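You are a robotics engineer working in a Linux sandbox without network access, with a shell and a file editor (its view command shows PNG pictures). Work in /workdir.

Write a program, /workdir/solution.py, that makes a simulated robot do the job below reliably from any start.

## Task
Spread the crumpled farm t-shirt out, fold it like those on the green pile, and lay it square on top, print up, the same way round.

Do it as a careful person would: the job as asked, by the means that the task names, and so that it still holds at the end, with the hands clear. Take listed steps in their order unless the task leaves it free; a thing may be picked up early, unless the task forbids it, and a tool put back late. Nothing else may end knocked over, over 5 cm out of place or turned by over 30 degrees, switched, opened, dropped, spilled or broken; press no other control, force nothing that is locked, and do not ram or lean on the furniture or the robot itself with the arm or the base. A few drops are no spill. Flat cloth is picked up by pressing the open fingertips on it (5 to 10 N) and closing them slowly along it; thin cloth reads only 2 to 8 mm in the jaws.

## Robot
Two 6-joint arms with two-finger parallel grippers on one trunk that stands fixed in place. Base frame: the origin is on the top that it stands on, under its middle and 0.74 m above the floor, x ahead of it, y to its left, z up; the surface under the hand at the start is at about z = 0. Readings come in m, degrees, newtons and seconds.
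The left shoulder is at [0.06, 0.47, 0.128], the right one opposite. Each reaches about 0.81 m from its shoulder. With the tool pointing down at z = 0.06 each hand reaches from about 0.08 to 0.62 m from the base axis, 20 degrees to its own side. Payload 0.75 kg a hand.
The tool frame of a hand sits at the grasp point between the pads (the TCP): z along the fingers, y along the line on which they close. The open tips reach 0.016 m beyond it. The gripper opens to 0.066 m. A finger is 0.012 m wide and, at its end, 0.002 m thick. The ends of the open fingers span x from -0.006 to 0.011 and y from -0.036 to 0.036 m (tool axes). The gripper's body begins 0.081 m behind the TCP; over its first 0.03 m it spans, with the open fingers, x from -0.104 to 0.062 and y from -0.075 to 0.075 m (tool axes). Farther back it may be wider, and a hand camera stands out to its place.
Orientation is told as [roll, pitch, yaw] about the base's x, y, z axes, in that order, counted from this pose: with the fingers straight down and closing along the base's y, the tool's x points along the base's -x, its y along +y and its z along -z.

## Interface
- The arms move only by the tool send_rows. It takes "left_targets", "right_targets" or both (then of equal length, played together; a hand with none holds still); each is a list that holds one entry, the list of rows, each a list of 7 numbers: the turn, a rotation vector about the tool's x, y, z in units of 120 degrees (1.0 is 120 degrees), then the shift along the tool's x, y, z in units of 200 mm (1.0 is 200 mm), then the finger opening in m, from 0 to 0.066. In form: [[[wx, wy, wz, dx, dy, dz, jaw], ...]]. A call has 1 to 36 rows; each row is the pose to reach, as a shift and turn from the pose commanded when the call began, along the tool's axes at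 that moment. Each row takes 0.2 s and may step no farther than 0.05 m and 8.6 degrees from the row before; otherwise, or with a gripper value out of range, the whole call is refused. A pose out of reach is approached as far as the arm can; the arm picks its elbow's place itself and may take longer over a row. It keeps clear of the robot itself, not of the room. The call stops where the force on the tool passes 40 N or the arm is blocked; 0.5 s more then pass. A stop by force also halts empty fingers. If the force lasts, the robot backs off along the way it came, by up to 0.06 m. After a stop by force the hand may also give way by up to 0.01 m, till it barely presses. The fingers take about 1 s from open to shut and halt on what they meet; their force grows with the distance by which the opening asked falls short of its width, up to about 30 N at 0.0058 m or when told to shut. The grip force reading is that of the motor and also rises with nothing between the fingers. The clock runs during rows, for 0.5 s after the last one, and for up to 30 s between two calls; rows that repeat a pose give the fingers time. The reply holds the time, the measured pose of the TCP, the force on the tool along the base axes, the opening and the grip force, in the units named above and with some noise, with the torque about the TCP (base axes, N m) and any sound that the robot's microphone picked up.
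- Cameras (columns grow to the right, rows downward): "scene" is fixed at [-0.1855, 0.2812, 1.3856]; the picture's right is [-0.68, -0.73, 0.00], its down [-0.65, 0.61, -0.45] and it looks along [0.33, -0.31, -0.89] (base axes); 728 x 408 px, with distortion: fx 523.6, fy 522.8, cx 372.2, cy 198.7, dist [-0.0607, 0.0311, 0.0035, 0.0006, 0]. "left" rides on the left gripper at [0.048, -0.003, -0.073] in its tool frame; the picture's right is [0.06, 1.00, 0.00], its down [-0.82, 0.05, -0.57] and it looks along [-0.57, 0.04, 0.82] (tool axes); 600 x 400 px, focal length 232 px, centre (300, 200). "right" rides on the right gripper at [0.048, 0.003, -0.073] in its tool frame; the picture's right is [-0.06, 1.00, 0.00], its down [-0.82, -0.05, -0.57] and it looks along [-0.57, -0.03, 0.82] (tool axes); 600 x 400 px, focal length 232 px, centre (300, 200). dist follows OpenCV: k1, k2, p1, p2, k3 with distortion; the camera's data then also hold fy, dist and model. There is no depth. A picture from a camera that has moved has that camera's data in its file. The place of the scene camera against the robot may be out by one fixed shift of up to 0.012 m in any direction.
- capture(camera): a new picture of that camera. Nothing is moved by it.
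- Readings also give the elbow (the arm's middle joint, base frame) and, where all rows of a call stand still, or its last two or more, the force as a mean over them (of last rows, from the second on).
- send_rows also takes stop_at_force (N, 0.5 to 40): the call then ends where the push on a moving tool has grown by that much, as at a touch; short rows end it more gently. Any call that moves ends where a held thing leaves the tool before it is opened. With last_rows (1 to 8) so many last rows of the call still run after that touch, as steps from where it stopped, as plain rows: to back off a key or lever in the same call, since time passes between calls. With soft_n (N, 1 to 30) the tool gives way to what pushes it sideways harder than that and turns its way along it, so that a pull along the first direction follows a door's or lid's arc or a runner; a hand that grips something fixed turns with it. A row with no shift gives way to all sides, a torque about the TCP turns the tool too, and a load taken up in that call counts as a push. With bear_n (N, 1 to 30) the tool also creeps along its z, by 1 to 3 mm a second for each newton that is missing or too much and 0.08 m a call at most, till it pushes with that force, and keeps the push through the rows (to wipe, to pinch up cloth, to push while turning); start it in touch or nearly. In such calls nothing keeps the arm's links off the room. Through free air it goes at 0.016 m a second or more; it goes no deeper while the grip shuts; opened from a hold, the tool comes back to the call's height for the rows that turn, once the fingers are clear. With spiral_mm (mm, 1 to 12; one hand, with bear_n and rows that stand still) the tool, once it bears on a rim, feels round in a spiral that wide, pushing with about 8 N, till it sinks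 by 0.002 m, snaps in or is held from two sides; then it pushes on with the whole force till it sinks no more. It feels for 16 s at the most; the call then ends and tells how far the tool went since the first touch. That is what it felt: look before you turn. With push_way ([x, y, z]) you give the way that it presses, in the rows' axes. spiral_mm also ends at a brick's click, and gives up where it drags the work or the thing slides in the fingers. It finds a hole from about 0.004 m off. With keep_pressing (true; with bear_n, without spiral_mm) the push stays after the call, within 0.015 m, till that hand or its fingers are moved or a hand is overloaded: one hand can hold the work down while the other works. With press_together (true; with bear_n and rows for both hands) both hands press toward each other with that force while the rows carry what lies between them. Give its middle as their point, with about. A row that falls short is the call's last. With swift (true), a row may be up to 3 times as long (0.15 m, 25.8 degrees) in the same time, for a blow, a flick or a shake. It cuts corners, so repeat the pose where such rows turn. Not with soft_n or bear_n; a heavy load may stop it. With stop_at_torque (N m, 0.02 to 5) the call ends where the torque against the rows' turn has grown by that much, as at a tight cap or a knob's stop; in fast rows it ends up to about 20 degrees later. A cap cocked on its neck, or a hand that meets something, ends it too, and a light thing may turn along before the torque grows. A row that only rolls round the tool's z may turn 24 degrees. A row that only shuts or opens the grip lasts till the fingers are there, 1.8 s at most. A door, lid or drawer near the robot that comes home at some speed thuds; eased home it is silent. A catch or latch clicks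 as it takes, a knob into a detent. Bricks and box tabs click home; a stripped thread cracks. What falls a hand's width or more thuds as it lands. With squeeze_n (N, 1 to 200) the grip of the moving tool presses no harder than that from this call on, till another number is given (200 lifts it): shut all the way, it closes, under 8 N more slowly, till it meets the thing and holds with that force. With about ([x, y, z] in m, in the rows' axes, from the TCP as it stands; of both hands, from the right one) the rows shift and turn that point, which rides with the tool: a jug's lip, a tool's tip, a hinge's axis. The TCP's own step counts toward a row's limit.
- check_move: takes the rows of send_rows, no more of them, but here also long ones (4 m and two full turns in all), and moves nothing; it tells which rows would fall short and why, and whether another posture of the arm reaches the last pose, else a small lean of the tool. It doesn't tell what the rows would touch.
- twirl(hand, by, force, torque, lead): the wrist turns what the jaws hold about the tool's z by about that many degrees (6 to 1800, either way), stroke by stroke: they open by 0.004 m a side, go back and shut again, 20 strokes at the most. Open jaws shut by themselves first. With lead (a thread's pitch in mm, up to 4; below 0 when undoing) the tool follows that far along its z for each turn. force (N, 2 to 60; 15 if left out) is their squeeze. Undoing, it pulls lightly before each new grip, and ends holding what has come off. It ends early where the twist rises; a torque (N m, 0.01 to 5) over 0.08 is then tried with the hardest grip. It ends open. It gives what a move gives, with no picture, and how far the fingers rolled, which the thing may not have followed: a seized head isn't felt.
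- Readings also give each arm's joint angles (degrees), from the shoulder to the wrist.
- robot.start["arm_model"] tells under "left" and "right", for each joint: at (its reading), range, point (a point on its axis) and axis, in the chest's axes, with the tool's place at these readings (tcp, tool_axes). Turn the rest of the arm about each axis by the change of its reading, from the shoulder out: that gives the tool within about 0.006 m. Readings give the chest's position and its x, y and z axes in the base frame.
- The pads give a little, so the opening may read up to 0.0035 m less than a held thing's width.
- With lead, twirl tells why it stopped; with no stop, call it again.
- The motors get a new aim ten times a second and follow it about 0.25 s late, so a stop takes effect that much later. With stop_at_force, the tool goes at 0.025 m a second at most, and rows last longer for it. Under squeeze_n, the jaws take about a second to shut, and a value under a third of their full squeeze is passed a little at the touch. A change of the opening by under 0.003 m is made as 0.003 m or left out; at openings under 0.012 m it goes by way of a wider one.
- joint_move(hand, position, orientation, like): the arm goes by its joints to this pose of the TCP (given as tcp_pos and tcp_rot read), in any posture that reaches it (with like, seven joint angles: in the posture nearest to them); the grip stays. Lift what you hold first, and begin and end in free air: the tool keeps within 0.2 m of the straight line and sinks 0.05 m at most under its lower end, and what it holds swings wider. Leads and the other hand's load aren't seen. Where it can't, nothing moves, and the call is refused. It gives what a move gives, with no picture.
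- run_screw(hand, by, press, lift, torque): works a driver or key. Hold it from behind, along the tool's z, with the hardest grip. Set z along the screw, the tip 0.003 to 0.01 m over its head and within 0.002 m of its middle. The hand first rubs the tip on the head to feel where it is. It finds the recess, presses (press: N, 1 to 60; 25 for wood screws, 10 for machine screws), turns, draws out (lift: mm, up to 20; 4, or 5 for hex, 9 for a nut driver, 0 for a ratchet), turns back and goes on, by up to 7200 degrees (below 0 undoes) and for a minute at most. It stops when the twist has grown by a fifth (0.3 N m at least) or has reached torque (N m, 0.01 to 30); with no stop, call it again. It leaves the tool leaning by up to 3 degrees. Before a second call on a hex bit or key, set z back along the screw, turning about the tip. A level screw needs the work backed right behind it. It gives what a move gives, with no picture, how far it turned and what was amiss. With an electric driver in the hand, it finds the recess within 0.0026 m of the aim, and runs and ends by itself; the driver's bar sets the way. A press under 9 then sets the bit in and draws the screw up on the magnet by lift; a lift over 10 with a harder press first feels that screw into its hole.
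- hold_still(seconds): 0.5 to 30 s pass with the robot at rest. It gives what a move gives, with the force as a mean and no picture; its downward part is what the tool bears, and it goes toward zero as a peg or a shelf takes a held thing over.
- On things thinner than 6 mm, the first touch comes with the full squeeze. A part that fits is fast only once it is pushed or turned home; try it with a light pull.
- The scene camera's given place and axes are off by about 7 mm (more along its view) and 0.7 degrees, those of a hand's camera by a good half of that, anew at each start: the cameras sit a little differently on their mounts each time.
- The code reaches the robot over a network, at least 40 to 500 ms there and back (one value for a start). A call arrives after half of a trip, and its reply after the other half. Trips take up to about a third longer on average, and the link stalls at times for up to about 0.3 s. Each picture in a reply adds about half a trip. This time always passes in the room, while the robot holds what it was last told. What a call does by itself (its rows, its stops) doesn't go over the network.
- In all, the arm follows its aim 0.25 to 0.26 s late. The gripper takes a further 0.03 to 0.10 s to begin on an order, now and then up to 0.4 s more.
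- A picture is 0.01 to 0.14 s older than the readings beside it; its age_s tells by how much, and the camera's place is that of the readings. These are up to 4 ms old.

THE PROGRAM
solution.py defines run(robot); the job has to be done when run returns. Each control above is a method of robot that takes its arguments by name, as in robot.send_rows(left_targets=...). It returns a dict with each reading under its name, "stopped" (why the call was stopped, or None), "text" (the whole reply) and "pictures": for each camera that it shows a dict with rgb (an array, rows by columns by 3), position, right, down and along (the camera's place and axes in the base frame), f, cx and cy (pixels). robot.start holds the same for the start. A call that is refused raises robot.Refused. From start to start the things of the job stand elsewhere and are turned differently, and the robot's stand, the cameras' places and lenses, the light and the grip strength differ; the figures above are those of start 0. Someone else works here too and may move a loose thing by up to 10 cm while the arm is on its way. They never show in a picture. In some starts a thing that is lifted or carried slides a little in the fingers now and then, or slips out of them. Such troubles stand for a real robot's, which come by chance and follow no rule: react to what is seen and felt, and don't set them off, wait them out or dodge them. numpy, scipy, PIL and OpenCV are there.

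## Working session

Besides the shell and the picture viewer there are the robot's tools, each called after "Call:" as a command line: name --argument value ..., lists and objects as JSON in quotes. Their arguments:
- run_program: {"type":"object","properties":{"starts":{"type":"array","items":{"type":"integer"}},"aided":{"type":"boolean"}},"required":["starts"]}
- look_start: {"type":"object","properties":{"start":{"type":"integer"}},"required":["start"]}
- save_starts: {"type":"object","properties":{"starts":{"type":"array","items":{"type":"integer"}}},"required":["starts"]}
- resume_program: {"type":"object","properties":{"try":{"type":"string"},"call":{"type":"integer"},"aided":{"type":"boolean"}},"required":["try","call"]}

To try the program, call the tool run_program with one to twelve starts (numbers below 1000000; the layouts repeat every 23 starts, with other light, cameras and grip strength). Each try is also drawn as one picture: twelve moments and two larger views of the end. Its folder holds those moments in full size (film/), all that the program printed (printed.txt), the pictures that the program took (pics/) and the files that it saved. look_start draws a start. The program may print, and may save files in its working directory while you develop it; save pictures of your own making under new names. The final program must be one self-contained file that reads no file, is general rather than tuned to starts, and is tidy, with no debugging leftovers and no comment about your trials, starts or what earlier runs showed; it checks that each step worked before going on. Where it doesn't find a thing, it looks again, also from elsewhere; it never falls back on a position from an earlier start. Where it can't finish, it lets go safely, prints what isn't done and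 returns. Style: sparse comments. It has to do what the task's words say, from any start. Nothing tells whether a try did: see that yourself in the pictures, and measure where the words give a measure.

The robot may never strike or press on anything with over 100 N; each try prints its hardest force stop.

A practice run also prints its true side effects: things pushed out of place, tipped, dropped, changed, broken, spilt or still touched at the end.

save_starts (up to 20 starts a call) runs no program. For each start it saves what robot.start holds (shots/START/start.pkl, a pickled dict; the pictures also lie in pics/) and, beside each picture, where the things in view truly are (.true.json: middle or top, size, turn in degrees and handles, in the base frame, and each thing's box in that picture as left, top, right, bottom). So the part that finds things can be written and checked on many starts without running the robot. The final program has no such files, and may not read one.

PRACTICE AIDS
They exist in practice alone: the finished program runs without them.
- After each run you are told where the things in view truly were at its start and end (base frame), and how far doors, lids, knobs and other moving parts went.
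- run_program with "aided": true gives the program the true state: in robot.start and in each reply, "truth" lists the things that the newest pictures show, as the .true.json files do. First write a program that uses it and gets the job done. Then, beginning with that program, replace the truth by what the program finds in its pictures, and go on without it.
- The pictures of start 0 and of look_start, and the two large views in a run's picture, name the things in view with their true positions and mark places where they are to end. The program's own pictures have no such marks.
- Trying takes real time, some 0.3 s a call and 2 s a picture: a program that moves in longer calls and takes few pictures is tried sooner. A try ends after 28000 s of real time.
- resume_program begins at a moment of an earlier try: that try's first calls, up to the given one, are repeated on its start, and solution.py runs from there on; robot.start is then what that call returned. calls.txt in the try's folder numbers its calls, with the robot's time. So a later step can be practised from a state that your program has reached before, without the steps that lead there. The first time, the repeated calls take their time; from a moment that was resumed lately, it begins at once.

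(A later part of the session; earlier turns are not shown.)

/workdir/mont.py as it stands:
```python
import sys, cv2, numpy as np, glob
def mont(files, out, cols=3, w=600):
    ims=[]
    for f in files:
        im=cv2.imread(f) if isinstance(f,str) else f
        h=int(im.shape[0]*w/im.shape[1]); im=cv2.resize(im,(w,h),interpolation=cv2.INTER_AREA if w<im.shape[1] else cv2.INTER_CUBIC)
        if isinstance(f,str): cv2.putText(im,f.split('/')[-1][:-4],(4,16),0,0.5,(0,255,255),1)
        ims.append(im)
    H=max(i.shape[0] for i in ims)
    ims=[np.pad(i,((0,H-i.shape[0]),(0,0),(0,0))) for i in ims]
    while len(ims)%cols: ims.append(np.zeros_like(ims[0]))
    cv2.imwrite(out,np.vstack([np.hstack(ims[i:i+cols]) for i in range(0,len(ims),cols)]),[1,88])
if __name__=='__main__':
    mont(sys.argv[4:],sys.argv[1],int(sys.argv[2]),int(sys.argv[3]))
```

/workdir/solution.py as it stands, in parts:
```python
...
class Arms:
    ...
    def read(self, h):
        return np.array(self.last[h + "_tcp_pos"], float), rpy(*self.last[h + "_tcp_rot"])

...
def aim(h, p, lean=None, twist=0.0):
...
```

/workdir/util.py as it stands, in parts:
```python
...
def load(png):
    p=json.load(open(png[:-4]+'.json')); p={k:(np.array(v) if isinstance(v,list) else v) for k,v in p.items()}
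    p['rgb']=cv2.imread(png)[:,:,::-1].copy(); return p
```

View /workdir/v/a.jpg

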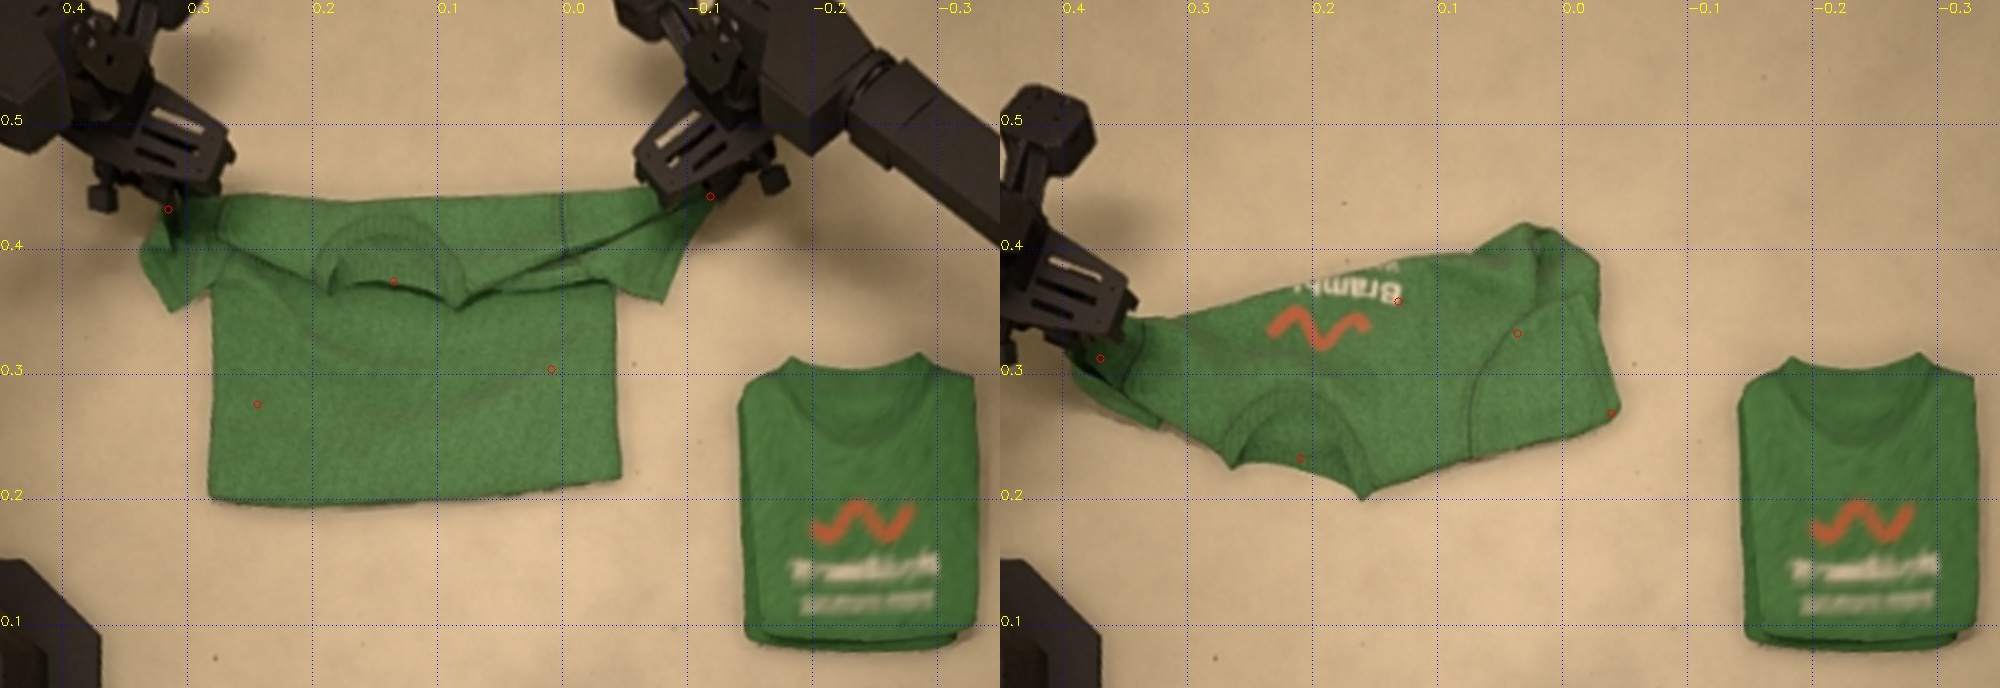

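```bash
cd /workdir; cat > dev/a_base.py <<'EOF'
"""Spread a crumpled t-shirt, fold it like those on the pile and lay it on top."""
import cv2
import numpy as np
from scipy import ndimage, optimize
from scipy.spatial.transform import Rotation

HANDS = ("left", "right")
SHOULDER = {"left": np.array([0.06, 0.47, 0.128]), "right": np.array([0.06, -0.47, 0.128])}
UPPER_ARM, FOREARM, HAND_LENGTH = 0.3057, 0.3, 0.2
WRIST_REACH = 0.58
OPEN = 0.066
UP = np.array([0.0, 0.0, 1.0])
FINGERS_DOWN = np.diag([-1.0, 1.0, -1.0])
# The gripper as balls: x, y, z in the tool frame, radius.
GRIPPER = np.array([
    [0, 0.025, 0.005, 0.011], [0, -0.025, 0.005, 0.011], [0, 0.03, -0.045, 0.025], [0, -0.03, -0.045, 0.025],
    [0, 0.05, -0.1, 0.033], [0, -0.05, -0.1, 0.033], [-0.1, 0, -0.118, 0.04], [-0.05, 0, -0.125, 0.03],
    [0.048, 0, -0.088, 0.02], [0, 0, -0.15, 0.042], [0, 0, -0.2, 0.042]])


class Trouble(Exception):
    """A step did not work."""


def unit(v):
    v = np.asarray(v, float)
    return v / max(np.linalg.norm(v), 1e-9)


def heading(v):
    return np.degrees(np.arctan2(v[1], v[0]))


def direction(degrees):
    return np.array([np.cos(np.radians(degrees)), np.sin(np.radians(degrees))])


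def wrap(degrees, period=360.0):
    return (degrees + period / 2) % period - period / 2


def at(xy, z):
    return np.array([xy[0], xy[1], z], float)


def tilt(lean, toward):
    x, y = direction(toward)
    return Rotation.from_rotvec(np.radians(lean) * np.array([y, -x, 0.0])).as_matrix()


def tool(yaw, lean=0.0, toward=None):
    """Fingers closing across `yaw`, their tips leaning to `toward` (by default along `yaw`)."""
    spin = Rotation.from_euler("z", yaw, degrees=True).as_matrix()
    return tilt(lean, yaw if toward is None else toward) @ spin @ FINGERS_DOWN


def outward(hand, p):
    return heading(np.asarray(p[:2]) - SHOULDER[hand][:2])


def within_reach(hand, p, R):
    """R, leaning outward as far as it takes to bring the wrist within reach."""
    def excess(lean):
        z = tilt(lean, outward(hand, p)) @ R[:, 2]
        return np.linalg.norm(p - HAND_LENGTH * z - SHOULDER[hand]) - WRIST_REACH
    if excess(0) <= 0:
        return R
    for lean in range(10, 130, 10):
        if excess(lean) <= 0:
            return tilt(optimize.brentq(excess, lean - 10, lean, xtol=0.05), outward(hand, p)) @ R
    raise Trouble(f"{np.round(p, 3)} is out of the {hand} arm's reach")


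def arm_shape(hand, p, R):
    """Balls that cover gripper and forearm, and the room left in the joints (m, roughly)."""
    wrist = p - HAND_LENGTH * R[:, 2]
    d = wrist - SHOULDER[hand]
    span = np.linalg.norm(d)
    rise = np.arctan2(d[2], np.hypot(d[0], d[1]))
    rise += np.arccos(np.clip((span ** 2 + UPPER_ARM ** 2 - FOREARM ** 2) / (2 * span * UPPER_ARM), -1, 1))
    elbow = SHOULDER[hand] + UPPER_ARM * at(np.cos(rise) * unit(d[:2]), np.sin(rise))
    bend = np.degrees(np.arccos(np.clip(unit(wrist - elbow) @ R[:, 2], -1, 1)))
    room = min(WRIST_REACH + 0.02 - span, span - 0.14, np.hypot(d[0], d[1]) - 0.1, (124 - bend) * 0.003)
    centres = np.vstack([p + GRIPPER[:, :3] @ R.T, np.linspace(wrist, elbow, 7)[1:]])
    return centres, np.r_[GRIPPER[:, 3], [0.035] * 6], room


def clearance(hand, p, R, wall, other=None):
    """Least gap to joint limits, wall, shelf, table, pole, the arms' feet and the other arm."""
    c, r, room = arm_shape(hand, p, R)
    shelf = np.maximum([wall - 0.105, -0.55, 0.29] - c, c - [wall, 0.2, 0.46]).clip(0)
    gaps = [room, (wall - c[:, 0] - r).min(), (np.linalg.norm(shelf, axis=1) - r).min(),
            (c[4:, 2] - r[4:]).min(), (np.hypot(c[:, 0], c[:, 1]) - r - 0.03).min()]
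    for s in SHOULDER.values():
        foot = np.hypot((np.hypot(*(c[:, :2] - s[:2]).T) - 0.075).clip(0), (c[:, 2] - 0.15).clip(0))
        gaps.append((foot - r).min())
    if other is not None:
        c2, r2, _ = arm_shape(HANDS[hand == "left"], *other)
        gaps.append((np.linalg.norm(c[:, None] - c2, axis=2) - r[:, None] - r2).min())
    return min(gaps)


class Arms:
    """Moves both hands along paths given in the base frame."""

    def __init__(self, robot):
        self.robot = robot
        self.now = robot.start
        self.jaw = {h: OPEN if self.width(h) > 0.02 else 0.0 for h in HANDS}
        self.aim = {h: self.pose(h) for h in HANDS}

    def pose(self, hand):
        turn = Rotation.from_euler("xyz", self.now[hand + "_tcp_rot"], degrees=True).as_matrix()
        return np.array(self.now[hand + "_tcp_pos"], float), turn @ FINGERS_DOWN

    def width(self, hand):
        return self.now[hand + "_grip_width"]

    def place(self, hand):
        return self.aim[hand][0].copy()

    def _between(self, hand, a, b, t):
        turn = Rotation.from_matrix(a[1].T @ b[1]).as_rotvec()
        p = a[0] + t * (b[0] - a[0])
        return p, within_reach(hand, p, a[1] @ Rotation.from_rotvec(t * turn).as_matrix()), a[2] + t * (b[2] - a[2])

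    def _rows(self, start, goal, step, turn, least):
        fine = np.linspace(0, 1, 13)
        cost = np.zeros(len(fine) - 1)
        for h in start:
            poses = [start[h]] + [self._between(h, start[h], goal[h], t) for t in fine[1:]]
            for i, (a, b) in enumerate(zip(poses, poses[1:])):
                angle = np.degrees(np.arccos(np.clip((np.trace(a[1].T @ b[1]) - 1) / 2, -1, 1)))
                cost[i] = max(cost[i], np.linalg.norm(b[0] - a[0]) / step, angle / turn, 1e-6)
        total = np.r_[0, np.cumsum(cost)]
        n = max(least, int(np.ceil(total[-1] - 1e-3)))
        while True:
            ts = np.interp(np.arange(1, n + 1) / n * total[-1], total, fine)
            rows = {h: [self._between(h, start[h], goal[h], t) for t in ts] for h in start}
            if all(np.trace(a[1].T @ b[1]) > 1 + 2 * np.cos(np.radians(turn * 1.07))
                   and np.linalg.norm(a[0] - b[0]) < step * 1.1
                   for h in rows for a, b in zip([start[h]] + rows[h], rows[h])):
                return rows
            n += 1

    def go(self, *legs, step=0.045, **options):
        """Each leg maps a hand to (place, orientation, opening); what is None or left out stays."""
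        hands = [h for h in HANDS if any(h in leg for leg in legs)]
        state = {h: (*self.aim[h], self.jaw[h]) for h in hands}
        path = {h: [] for h in hands}
        for leg in legs:
            goal = {h: [old if new is None else np.asarray(new, float)
                        for old, new in zip(state[h], tuple(leg.get(h, ())) + (None,) * 3)] for h in hands}
            rows = self._rows(state, goal, leg.get("step", step), 24 if options.get("swift") else 8, leg.get("rows", 1))
            for h in hands:
                path[h] += rows[h]
                state[h] = rows[h][-1]
        total = len(path[hands[0]])
        size = int(np.ceil(total / np.ceil(total / 36)))
        for i in range(0, total, size):
            self._send({h: path[h][i:i + size] for h in hands}, options)

    def _send(self, path, options):
        targets = {}
        for h, rows in path.items():
            p0, R0 = self.aim[h]
            targets[h + "_targets"] = [[[*map(float, Rotation.from_matrix(R0.T @ R).as_rotvec() / np.radians(120)),
                                         *map(float, R0.T @ (p - p0) / 0.2), float(np.clip(jaw, 0, OPEN))]
                                        for p, R, jaw in rows]]
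        self.now = self.robot.send_rows(**targets, **options)
        short = self.now["stopped"]
        for h, rows in path.items():
            self.aim[h], self.jaw[h] = rows[-1][:2], float(rows[-1][2])
            if "bear_n" in options:
                self.aim[h] = (at(self.aim[h][0], self.pose(h)[0][2]), self.aim[h][1])
            elif np.linalg.norm(self.pose(h)[0] - self.aim[h][0]) > 0.045:
                short = short or f"the {h} hand fell short"
        if short:
            for h in path:
                self.aim[h] = self.pose(h)
            raise Trouble(str(short))

    def picture(self, camera):
        return self.robot.capture(camera=camera)["pictures"][camera]


# The table seen from above: row 0 is farthest ahead, column 0 farthest left.
CELL = 0.002
FAR, LEFT = 0.7, 0.68
MAP_SHAPE = (400, 640)


def to_cell(xy):
    xy = np.asarray(xy, float)
    return np.stack([(LEFT - xy[..., 1]) / CELL, (FAR - xy[..., 0]) / CELL], -1)


def to_table(cell):
    cell = np.asarray(cell, float)
    return np.stack([FAR - cell[..., 1] * CELL, LEFT - cell[..., 0] * CELL], -1)


GRID = to_table(np.stack(np.meshgrid(np.arange(MAP_SHAPE[1]), np.arange(MAP_SHAPE[0])), -1))


def project(pic, points):
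    d = np.asarray(points, float) - pic["position"]
    depth = np.maximum(d @ pic["along"], 1e-4)
    x, y = d @ pic["right"] / depth, d @ pic["down"] / depth
    if "dist" in pic:
        k1, k2, p1, p2, k3 = pic["dist"]
        r = np.minimum(x * x + y * y, 2.0)
        g = 1 + r * (k1 + r * (k2 + r * k3))
        x, y = x * g + 2 * p1 * x * y + p2 * (r + 2 * x * x), y * g + p1 * (r + 2 * y * y) + 2 * p2 * x * y
    return np.stack([pic["f"] * x + pic["cx"], pic.get("fy", pic["f"]) * y + pic["cy"]], -1)


def from_above(pic, z=0.004):
    """The picture as a map of the plane at height z, and where the map is covered by it."""
    uv = project(pic, np.dstack([GRID, np.full(MAP_SHAPE, z)])).clip(-9, 9999).astype(np.float32)
    rows, columns = pic["rgb"].shape[:2]
    seen = (uv >= 1).all(-1) & (uv[..., 0] < columns - 2) & (uv[..., 1] < rows - 2)
    return cv2.remap(pic["rgb"].astype(np.float32), uv[..., 0], uv[..., 1], cv2.INTER_LINEAR), seen


def disc(radius):
    n = 2 * int(round(radius / CELL)) + 1
    return cv2.getStructuringElement(cv2.MORPH_ELLIPSE, (n, n))


def grown(mask, radius):
    return (cv2.dilate if radius > 0 else cv2.erode)(mask.astype(np.uint8), disc(abs(radius))) > 0


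def outline(mask, spacing=0.002):
    """The longest contour, evenly sampled, anticlockwise seen from above."""
    big = cv2.resize(cv2.GaussianBlur(mask.astype(np.float32), (0, 0), 0.8), None, fx=2, fy=2) > 0.45
    ring = max(cv2.findContours(big.astype(np.uint8), cv2.RETR_EXTERNAL, cv2.CHAIN_APPROX_NONE)[0], key=len)
    ring = ndimage.gaussian_filter1d(to_table(ring[:, 0] / 2 - 0.25), 1.5, axis=0, mode="wrap")
    return resampled(ring, spacing)


def resampled(ring, spacing):
    if np.sum(ring[:, 0] * np.roll(ring[:, 1], -1) - ring[:, 1] * np.roll(ring[:, 0], -1)) < 0:
        ring = ring[::-1]
    ring = np.vstack([ring, ring[:1]])
    s = np.r_[0, np.cumsum(np.linalg.norm(np.diff(ring, axis=0), axis=1))]
    even = np.arange(0, s[-1] - spacing / 2, spacing)
    return np.stack([np.interp(even, s, ring[:, k]) for k in range(2)], -1)


class View:
    """One picture mapped onto the table, with the cloth in it."""

    def __init__(self, pic, z=0.004, table=None):
        self.pic = pic
        rgb, self.seen = from_above(pic, z)
        if table is None:
            table = (GRID[..., 0] > -0.04) & (GRID[..., 0] < 0.62) & (abs(GRID[..., 1] - 0.03) < 0.58)
        self.seen &= table
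        light = rgb.sum(-1)
        bare = self.seen & (rgb[..., 0] > 0.92 * rgb[..., 1]) & (light > 200)
        paper = np.median(rgb[bare], axis=0) if bare.sum() > 50 else np.array([200.0, 175.0, 140.0])
        self.rgb = rgb / paper
        r, g, b = np.moveaxis(cv2.GaussianBlur(self.rgb.astype(np.float32), (0, 0), 0.6), -1, 0)
        self.greenness = (g - r) / (g + r + 0.1)
        self.green = self.seen & (self.greenness > 0.11)
        self.orange = self.seen & ((r - g) / (g + r + 0.1) > 0.13) & (r > 0.45)
        self.orange &= grown(self.green, 0.012)
        self.dark = ~self.green & ~self.orange & (g < 0.36)
        cloth = grown(grown(self.green | self.orange, 0.002), -0.002)
        self.cloth = ndimage.binary_fill_holes(cloth)

    def pieces(self, least=0.004):
        labels, n = ndimage.label(grown(grown(self.cloth, -0.002), 0.002))
        areas = ndimage.sum(labels > 0, labels, range(1, n + 1)) * CELL ** 2
        return [labels == i + 1 for i in np.argsort(-areas) if areas[i] > least]
EOF
cat > dev/dbg.py <<'EOF'

import json, time, pickle
_T0 = time.time()
_LOG = open("log.txt", "w")
_N = [0]
def log(*a):
    print(*a, file=_LOG, flush=True)

def _shirt(r):
    for t in r.get("truth", []) or []:
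        if t["name"] == "green farm t-shirt":
            return t

class Spy:
    def __init__(self, robot):
        self.r = robot; self.start = robot.start; self.Refused = robot.Refused; self.n = 0; self.truth = _shirt(robot.start); self.recs = []
    def __getattr__(self, name):
        f = getattr(self.r, name)
        def call(**kw):
            r = f(**kw); self.n += 1
            if name == "capture":
                t = _shirt(r); self.truth = t or self.truth
                log(f"#{self.n} pic {kw['camera']} t={r.get('clock')}", (t["own_corners"], t["neck"], t["lies_open"], t["top_z"]) if t else "")
                self.recs.append(dict(n=self.n, cam=kw["camera"], truth=r.get("truth"), pos=[float(v) for v in r["pictures"][kw["camera"]]["position"]]))
                json.dump(self.recs, open("recs.json", "w"))
            elif name != "check_move":
                s = f"#{self.n} {name} t={r['clock']} wall={time.time()-_T0:.0f} stop={r['stopped']} {[k for k in kw if 'targets' not in k]}"
                for h in HANDS:
                    if h + "_targets" in kw or kw.get("hand") == h:
                        s += f" | {h[0]} p={r[h+'_tcp_pos']} r={r[h+'_tcp_rot']} F={r[h+'_force']} w={r[h+'_grip_width']} g={r[h+'_grasp_force']}"
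                odd = [l for l in r["text"].split("\n") if not l.startswith(("left", "right", "clock", "chest"))]
                log(s, odd or "")
            return r
        return call

def snap(view, name, pts=(), lines=(), box=(0.0, 0.66, -0.36, 0.58)):
    im = (view.rgb[..., ::-1] * 170).clip(0, 255).astype(np.uint8)
    im = cv2.resize(im, None, fx=2, fy=2, interpolation=cv2.INTER_CUBIC)
    cols = [(0, 0, 255), (255, 0, 0), (0, 255, 255), (255, 0, 255)]
    for i, l in enumerate(lines):
        cv2.polylines(im, [np.round(to_cell(l) * 2 + 0.5).astype(np.int32)], False, cols[i % 4], 1)
    for i, p in enumerate(pts):
        cv2.circle(im, tuple(np.round(to_cell(np.array(p)[:2]) * 2 + 0.5).astype(int).tolist()), 5, cols[i % 4], 2)
    (c0, r0), (c1, r1) = (to_cell([box[1], box[3]]) * 2).astype(int), (to_cell([box[0], box[2]]) * 2).astype(int)
    _N[0] += 1
    cv2.imwrite(f"s{_N[0]:02d}_{name}.jpg", im[r0:r1, c0:c1])
EOF
cat > dev/e3.py <<'EOF'

WALL = 0.6
def grip_pose(hand, p, across, slack=30, other=None):
    best = None
    for dv in np.arange(-slack, slack + 1, 10):
        yaw = outward(hand, p) + wrap(across + 90 + dv - outward(hand, p), 180)
        for lean in range(-30, 50, 5):
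            R = tool(yaw, lean)
            c = min(clearance(hand, at(p, 0.018), R, WALL, other), 0.025)
            s = c * 4000 - abs(lean) * 0.5 - abs(dv) * 0.5
            if best is None or s > best[0]:
                best = s, R, c
    return best[1]

def tips(mask):
    ring = outline(mask); n = 15
    a, b = np.roll(ring, n, 0) - ring, np.roll(ring, -n, 0) - ring
    ang = np.degrees(np.arctan2(b[:, 0] * a[:, 1] - b[:, 1] * a[:, 0], (a * b).sum(1))) % 360
    idx = np.where((ang == ndimage.minimum_filter1d(ang, 21, mode="wrap")) & (ang < 135))[0]
    return [(ring[i], unit(unit(a[i]) + unit(b[i])), ang[i]) for i in idx]

def pinch(A, h, p, R, jaw=0.045):
    A.go({h: (at(p, 0.14), R, jaw)}, {h: (at(p, 0.06),)})
    pic = A.picture(h)
    snap(View(pic), "hand", [p])
    A.go({h: (at(p, 0.028),)})
    A.go({h: (), "rows": 3}, {h: (None, None, 0.0)}, bear_n=6, push_way=(R.T @ -UP).tolist())

def radial(h, p, lean=0):
    return tool(outward(h, p), lean)

def run(robot):
    robot = Spy(robot)
    A = Arms(robot)
    rng = np.random.default_rng(int(abs(robot.start["left_tcp_pos"][0]) * 1e4))
    park = np.array([0.25, 0.52, 0.25])
    pic = robot.start["pictures"]["scene"]
    last = None
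    for k in range(5):
        v = View(pic)
        ms = [m for m in v.pieces() if GRID[m][:, 1].mean() > -0.1]
        m = ms[0]; c = GRID[m].mean(0)
        T = [t for t in tips(m) if np.linalg.norm(t[0] - SHOULDER["left"][:2]) < 0.68]
        if last is None:
            t = max(T, key=lambda t: np.linalg.norm(t[0] - c) - t[2] * 0.0005)
        else:
            t = max(T, key=lambda t: np.linalg.norm(t[0] - last))
        p = t[0] + 0.012 * t[1]
        tr = robot.truth
        snap(v, "scene", tr["own_corners"] + [tr["neck"]], [outline(m), np.array([t[0], t[0] + 0.04 * t[1]])])
        if k == 4: break
        try:
            R = grip_pose("left", p, heading(t[1]) + 90, 40)
            pinch(A, "left", p, R)
            top = np.array([0.3, 0.02, 0.57]); end = np.array([0.33, 0.44, 0.04])
            mid = at((p + top[:2]) / 2, 0.33)
            A.go({"left": (at(p, 0.1),)}, {"left": (mid, radial("left", mid, 30))}, {"left": (top, radial("left", top, 70))}, {"left": (), "rows": 2})
            w = A.width("left")
            A.go({"left": (end, radial("left", end))}, {"left": (None, None, OPEN)}, {"left": (at(end, 0.14),)}, {"left": (park, radial("left", park))})
            last = end[:2] if w > 0.0005 else None
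        except Trouble as e:
            log("trouble", e)
            A.go({"left": (None, None, OPEN)}, {"left": (A.place("left") + 0.05 * UP,)}, {"left": (park, radial("left", park))})
        pic = A.picture("scene")
EOF
cat dev/a_base.py dev/dbg.py dev/e3.py > solution.py
python3 - <<'EOF'
import sys, os, pickle, time
sys.path.insert(0,'/workdir'); os.makedirs('/tmp/t',exist_ok=True); os.chdir('/tmp/t')
from solution import *
import glob
for f in glob.glob('*.jpg'): os.remove(f)
for i in (0,1,5,12,13,17,7,9):
    s=pickle.load(open(f'/workdir/shots/{i}/start.pkl','rb'))
    t0=time.time(); v=View(s['pictures']['scene']); ms=v.pieces(); 
    m=[m for m in ms if GRID[m][:,1].mean()>-0.1][0]; c=GRID[m].mean(0)
    T=tips(m); t = max(T, key=lambda t: np.linalg.norm(t[0] - c) - t[2] * 0.0005)
    R=grip_pose('left',t[0],heading(t[1])+90,40)
    print(i,len(ms),time.time()-t0,R[:,2].round(2))
    snap(v,'a',[t[0]],[outline(m) for m in ms]+[np.array([t[0],t[0]+0.04*t[1]]) for t in T],box=(0,0.42,-0.36,0.42))
class Fake:
    def __init__(s): s.start=pickle.load(open('/workdir/shots/1/start.pkl','rb'))
    def send_rows(s,**k): print({a:len(b[0]) for a,b in k.items() if 'targets' in a}); return s.start
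A=Arms(Fake()); A._send=lambda path,o: print({h:len(p) for h,p in path.items()})
top = np.array([0.3, 0.02, 0.57]); t0=time.time()
A.go({"left": (top, radial("left", top, 70))}); print(time.time()-t0)
EOF
python3 mont.py v/a.jpg 4 480 /tmp/t/*.jpg
```

```text
0 2 0.10164713859558105 [ 0.  0. -1.]
1 2 0.07928991317749023 [ 0.    0.09 -1.  ]
5 2 0.09588479995727539 [ 0.  0. -1.]
12 2 0.07306981086730957 [ 0.  0. -1.]
13 2 0.0756387710571289 [ 0.  0. -1.]
17 2 0.08067131042480469 [ 0.  0. -1.]
7 2 0.09619688987731934 [ 0.  0. -1.]
9 2 0.09259414672851562 [ 0.  0. -1.]
{'left': 13}
0.004578351974487305
```

View /workdir/v/a.jpg

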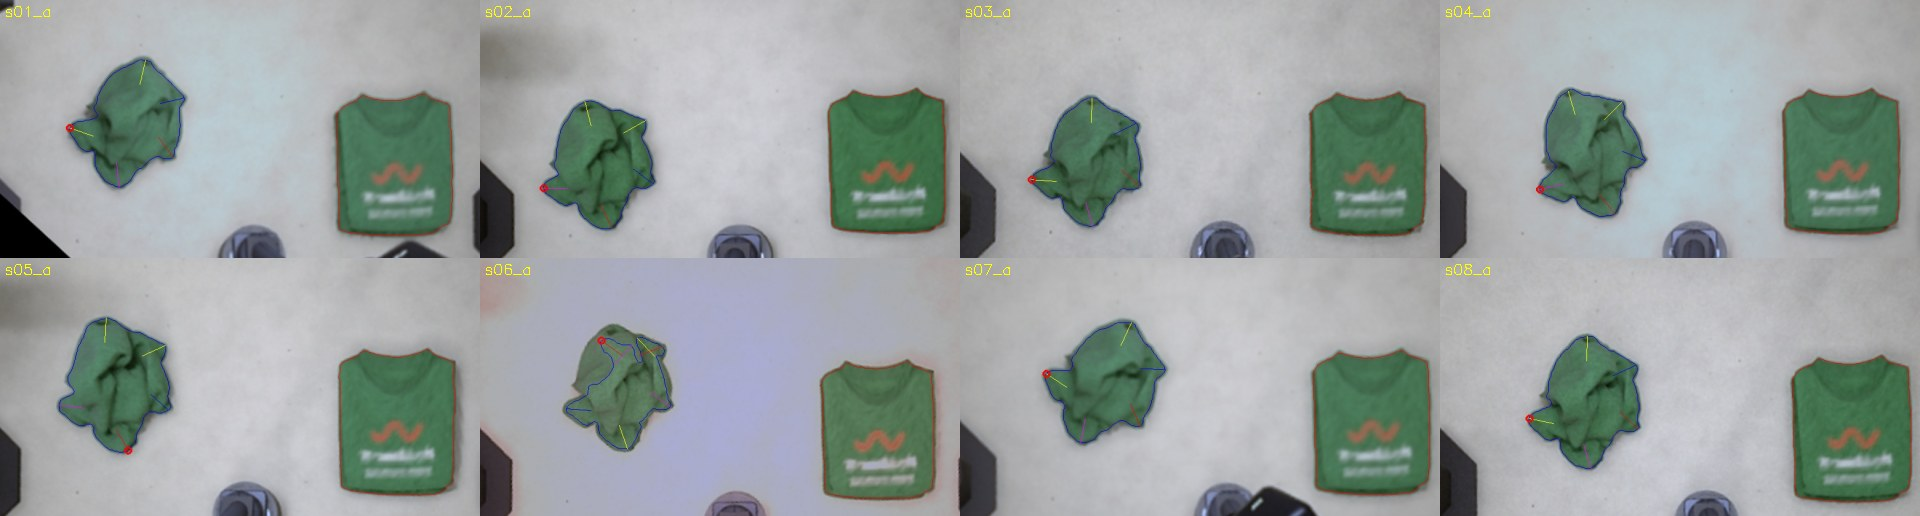

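```bash
cd /workdir; python3 - <<'EOF'
import re
s=open('dev/a_base.py').read()
a=s.index("        light = rgb.sum(-1)"); b=s.index("        self.orange = self.seen")
s=s[:a]+'''        glare = rgb[..., 0] > 240
        bare = self.seen & ~glare & (rgb[..., 0] > 0.95 * rgb[..., 1]) & (rgb.sum(-1) > 200)
        tint = np.array([1.17, 1.0, 0.78])
        if bare.sum() > 300:
            tint = np.median(rgb[bare] / rgb[bare][:, 1:2].clip(1), axis=0)
        bare |= self.seen & glare
        self.rgb = rgb / tint / (np.median(rgb[bare][:, 1]) if bare.any() else 180.0)
        r, g, b = np.moveaxis(cv2.GaussianBlur(self.rgb.astype(np.float32), (0, 0), 0.6), -1, 0)
        self.greenness = np.where(glare, 0, (g - r) / (g + r + 0.1))
        self.green = self.seen & (self.greenness > 0.1)
'''+s[b:]
open('dev/a_base.py','w').write(s)
EOF
cat dev/a_base.py dev/dbg.py dev/e3.py > solution.py
python3 - <<'EOF'
import sys, os, pickle, time
sys.path.insert(0,'/workdir'); os.chdir('/tmp/t')
from solution import *
for i in list(range(26))+[46,47]:
    s=pickle.load(open(f'/workdir/shots/{i}/start.pkl','rb'))
    v=View(s['pictures']['scene']); ms=v.pieces()
    g=v.greenness[grown(ms[1],-0.006)]; t=v.greenness[v.seen&~grown(v.cloth,0.01)&~v.dark]
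    print(i,[round(m.sum()*CELL**2,4) for m in ms],np.percentile(g,[1,10,50]).round(2),np.percentile(t,[50,99,99.9]).round(2),end=' ; ' if i%2==0 else '\n')
EOF
```

```text
0 [np.float64(0.0407), np.float64(0.0237)] [0.14 0.17 0.19] [0.   0.02 0.04] ; 1 [np.float64(0.0412), np.float64(0.0246)] [0.15 0.18 0.22] [-0.    0.01  0.03]
2 [np.float64(0.0415), np.float64(0.0246)] [0.14 0.17 0.21] [-0.    0.01  0.03] ; 3 [np.float64(0.0401), np.float64(0.0231)] [0.14 0.16 0.19] [0.   0.   0.02]
4 [np.float64(0.0407), np.float64(0.0241)] [0.14 0.17 0.2 ] [-0.    0.01  0.02] ; 5 [np.float64(0.0407), np.float64(0.0236)] [0.15 0.17 0.2 ] [-0.    0.01  0.03]
6 [np.float64(0.0411), np.float64(0.0255)] [0.14 0.17 0.22] [-0.    0.01  0.03] ; 7 [np.float64(0.0414), np.float64(0.0237)] [0.15 0.16 0.19] [0.   0.01 0.04]
8 [np.float64(0.0413), np.float64(0.0238)] [0.15 0.18 0.21] [-0.    0.01  0.03] ; 9 [np.float64(0.0423), np.float64(0.0246)] [0.15 0.17 0.21] [-0.    0.01  0.04]
10 [np.float64(0.042), np.float64(0.0241)] [0.14 0.17 0.21] [-0.    0.01  0.03] ; 11 [np.float64(0.0409), np.float64(0.025)] [0.14 0.18 0.22] [-0.    0.01  0.02]
12 [np.float64(0.0412), np.float64(0.0243)] [0.13 0.16 0.18] [0.   0.01 0.03] ; 13 [np.float64(0.0418), np.float64(0.0261)] [0.14 0.16 0.2 ] [-0.    0.01  0.03]
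14 [np.float64(0.0415), np.float64(0.026)] [0.14 0.17 0.21] [-0.    0.01  0.04] ; 15 [np.float64(0.0419), np.float64(0.0247)] [0.15 0.18 0.22] [-0.    0.01  0.03]
16 [np.float64(0.0414), np.float64(0.024)] [0.15 0.17 0.2 ] [-0.    0.01  0.03] ; 17 [np.float64(0.0398), np.float64(0.024)] [0.15 0.17 0.2 ] [0.   0.02 0.04]
18 [np.float64(0.0408), np.float64(0.0236)] [0.15 0.17 0.2 ] [-0.    0.01  0.02] ; 19 [np.float64(0.0406), np.float64(0.0242)] [0.14 0.17 0.2 ] [0.   0.01 0.03]
20 [np.float64(0.0414), np.float64(0.0242)] [0.15 0.17 0.21] [-0.    0.01  0.02] ; 21 [np.float64(0.0421), np.float64(0.0244)] [0.14 0.16 0.2 ] [-0.    0.01  0.03]
22 [np.float64(0.0406), np.float64(0.0242)] [0.15 0.17 0.21] [-0.    0.01  0.02] ; 23 [np.float64(0.0406), np.float64(0.0244)] [0.14 0.16 0.2 ] [0.   0.01 0.03]
24 [np.float64(0.0414), np.float64(0.0246)] [0.14 0.16 0.18] [0.   0.01 0.03] ; 25 [np.float64(0.0417), np.float64(0.0241)] [0.15 0.17 0.2 ] [-0.    0.01  0.03]
46 [np.float64(0.0412), np.float64(0.0247)] [0.14 0.16 0.2 ] [0.   0.01 0.03] ; 47 [np.float64(0.0416), np.float64(0.0245)] [0.15 0.17 0.21] [-0.    0.01  0.03]
```

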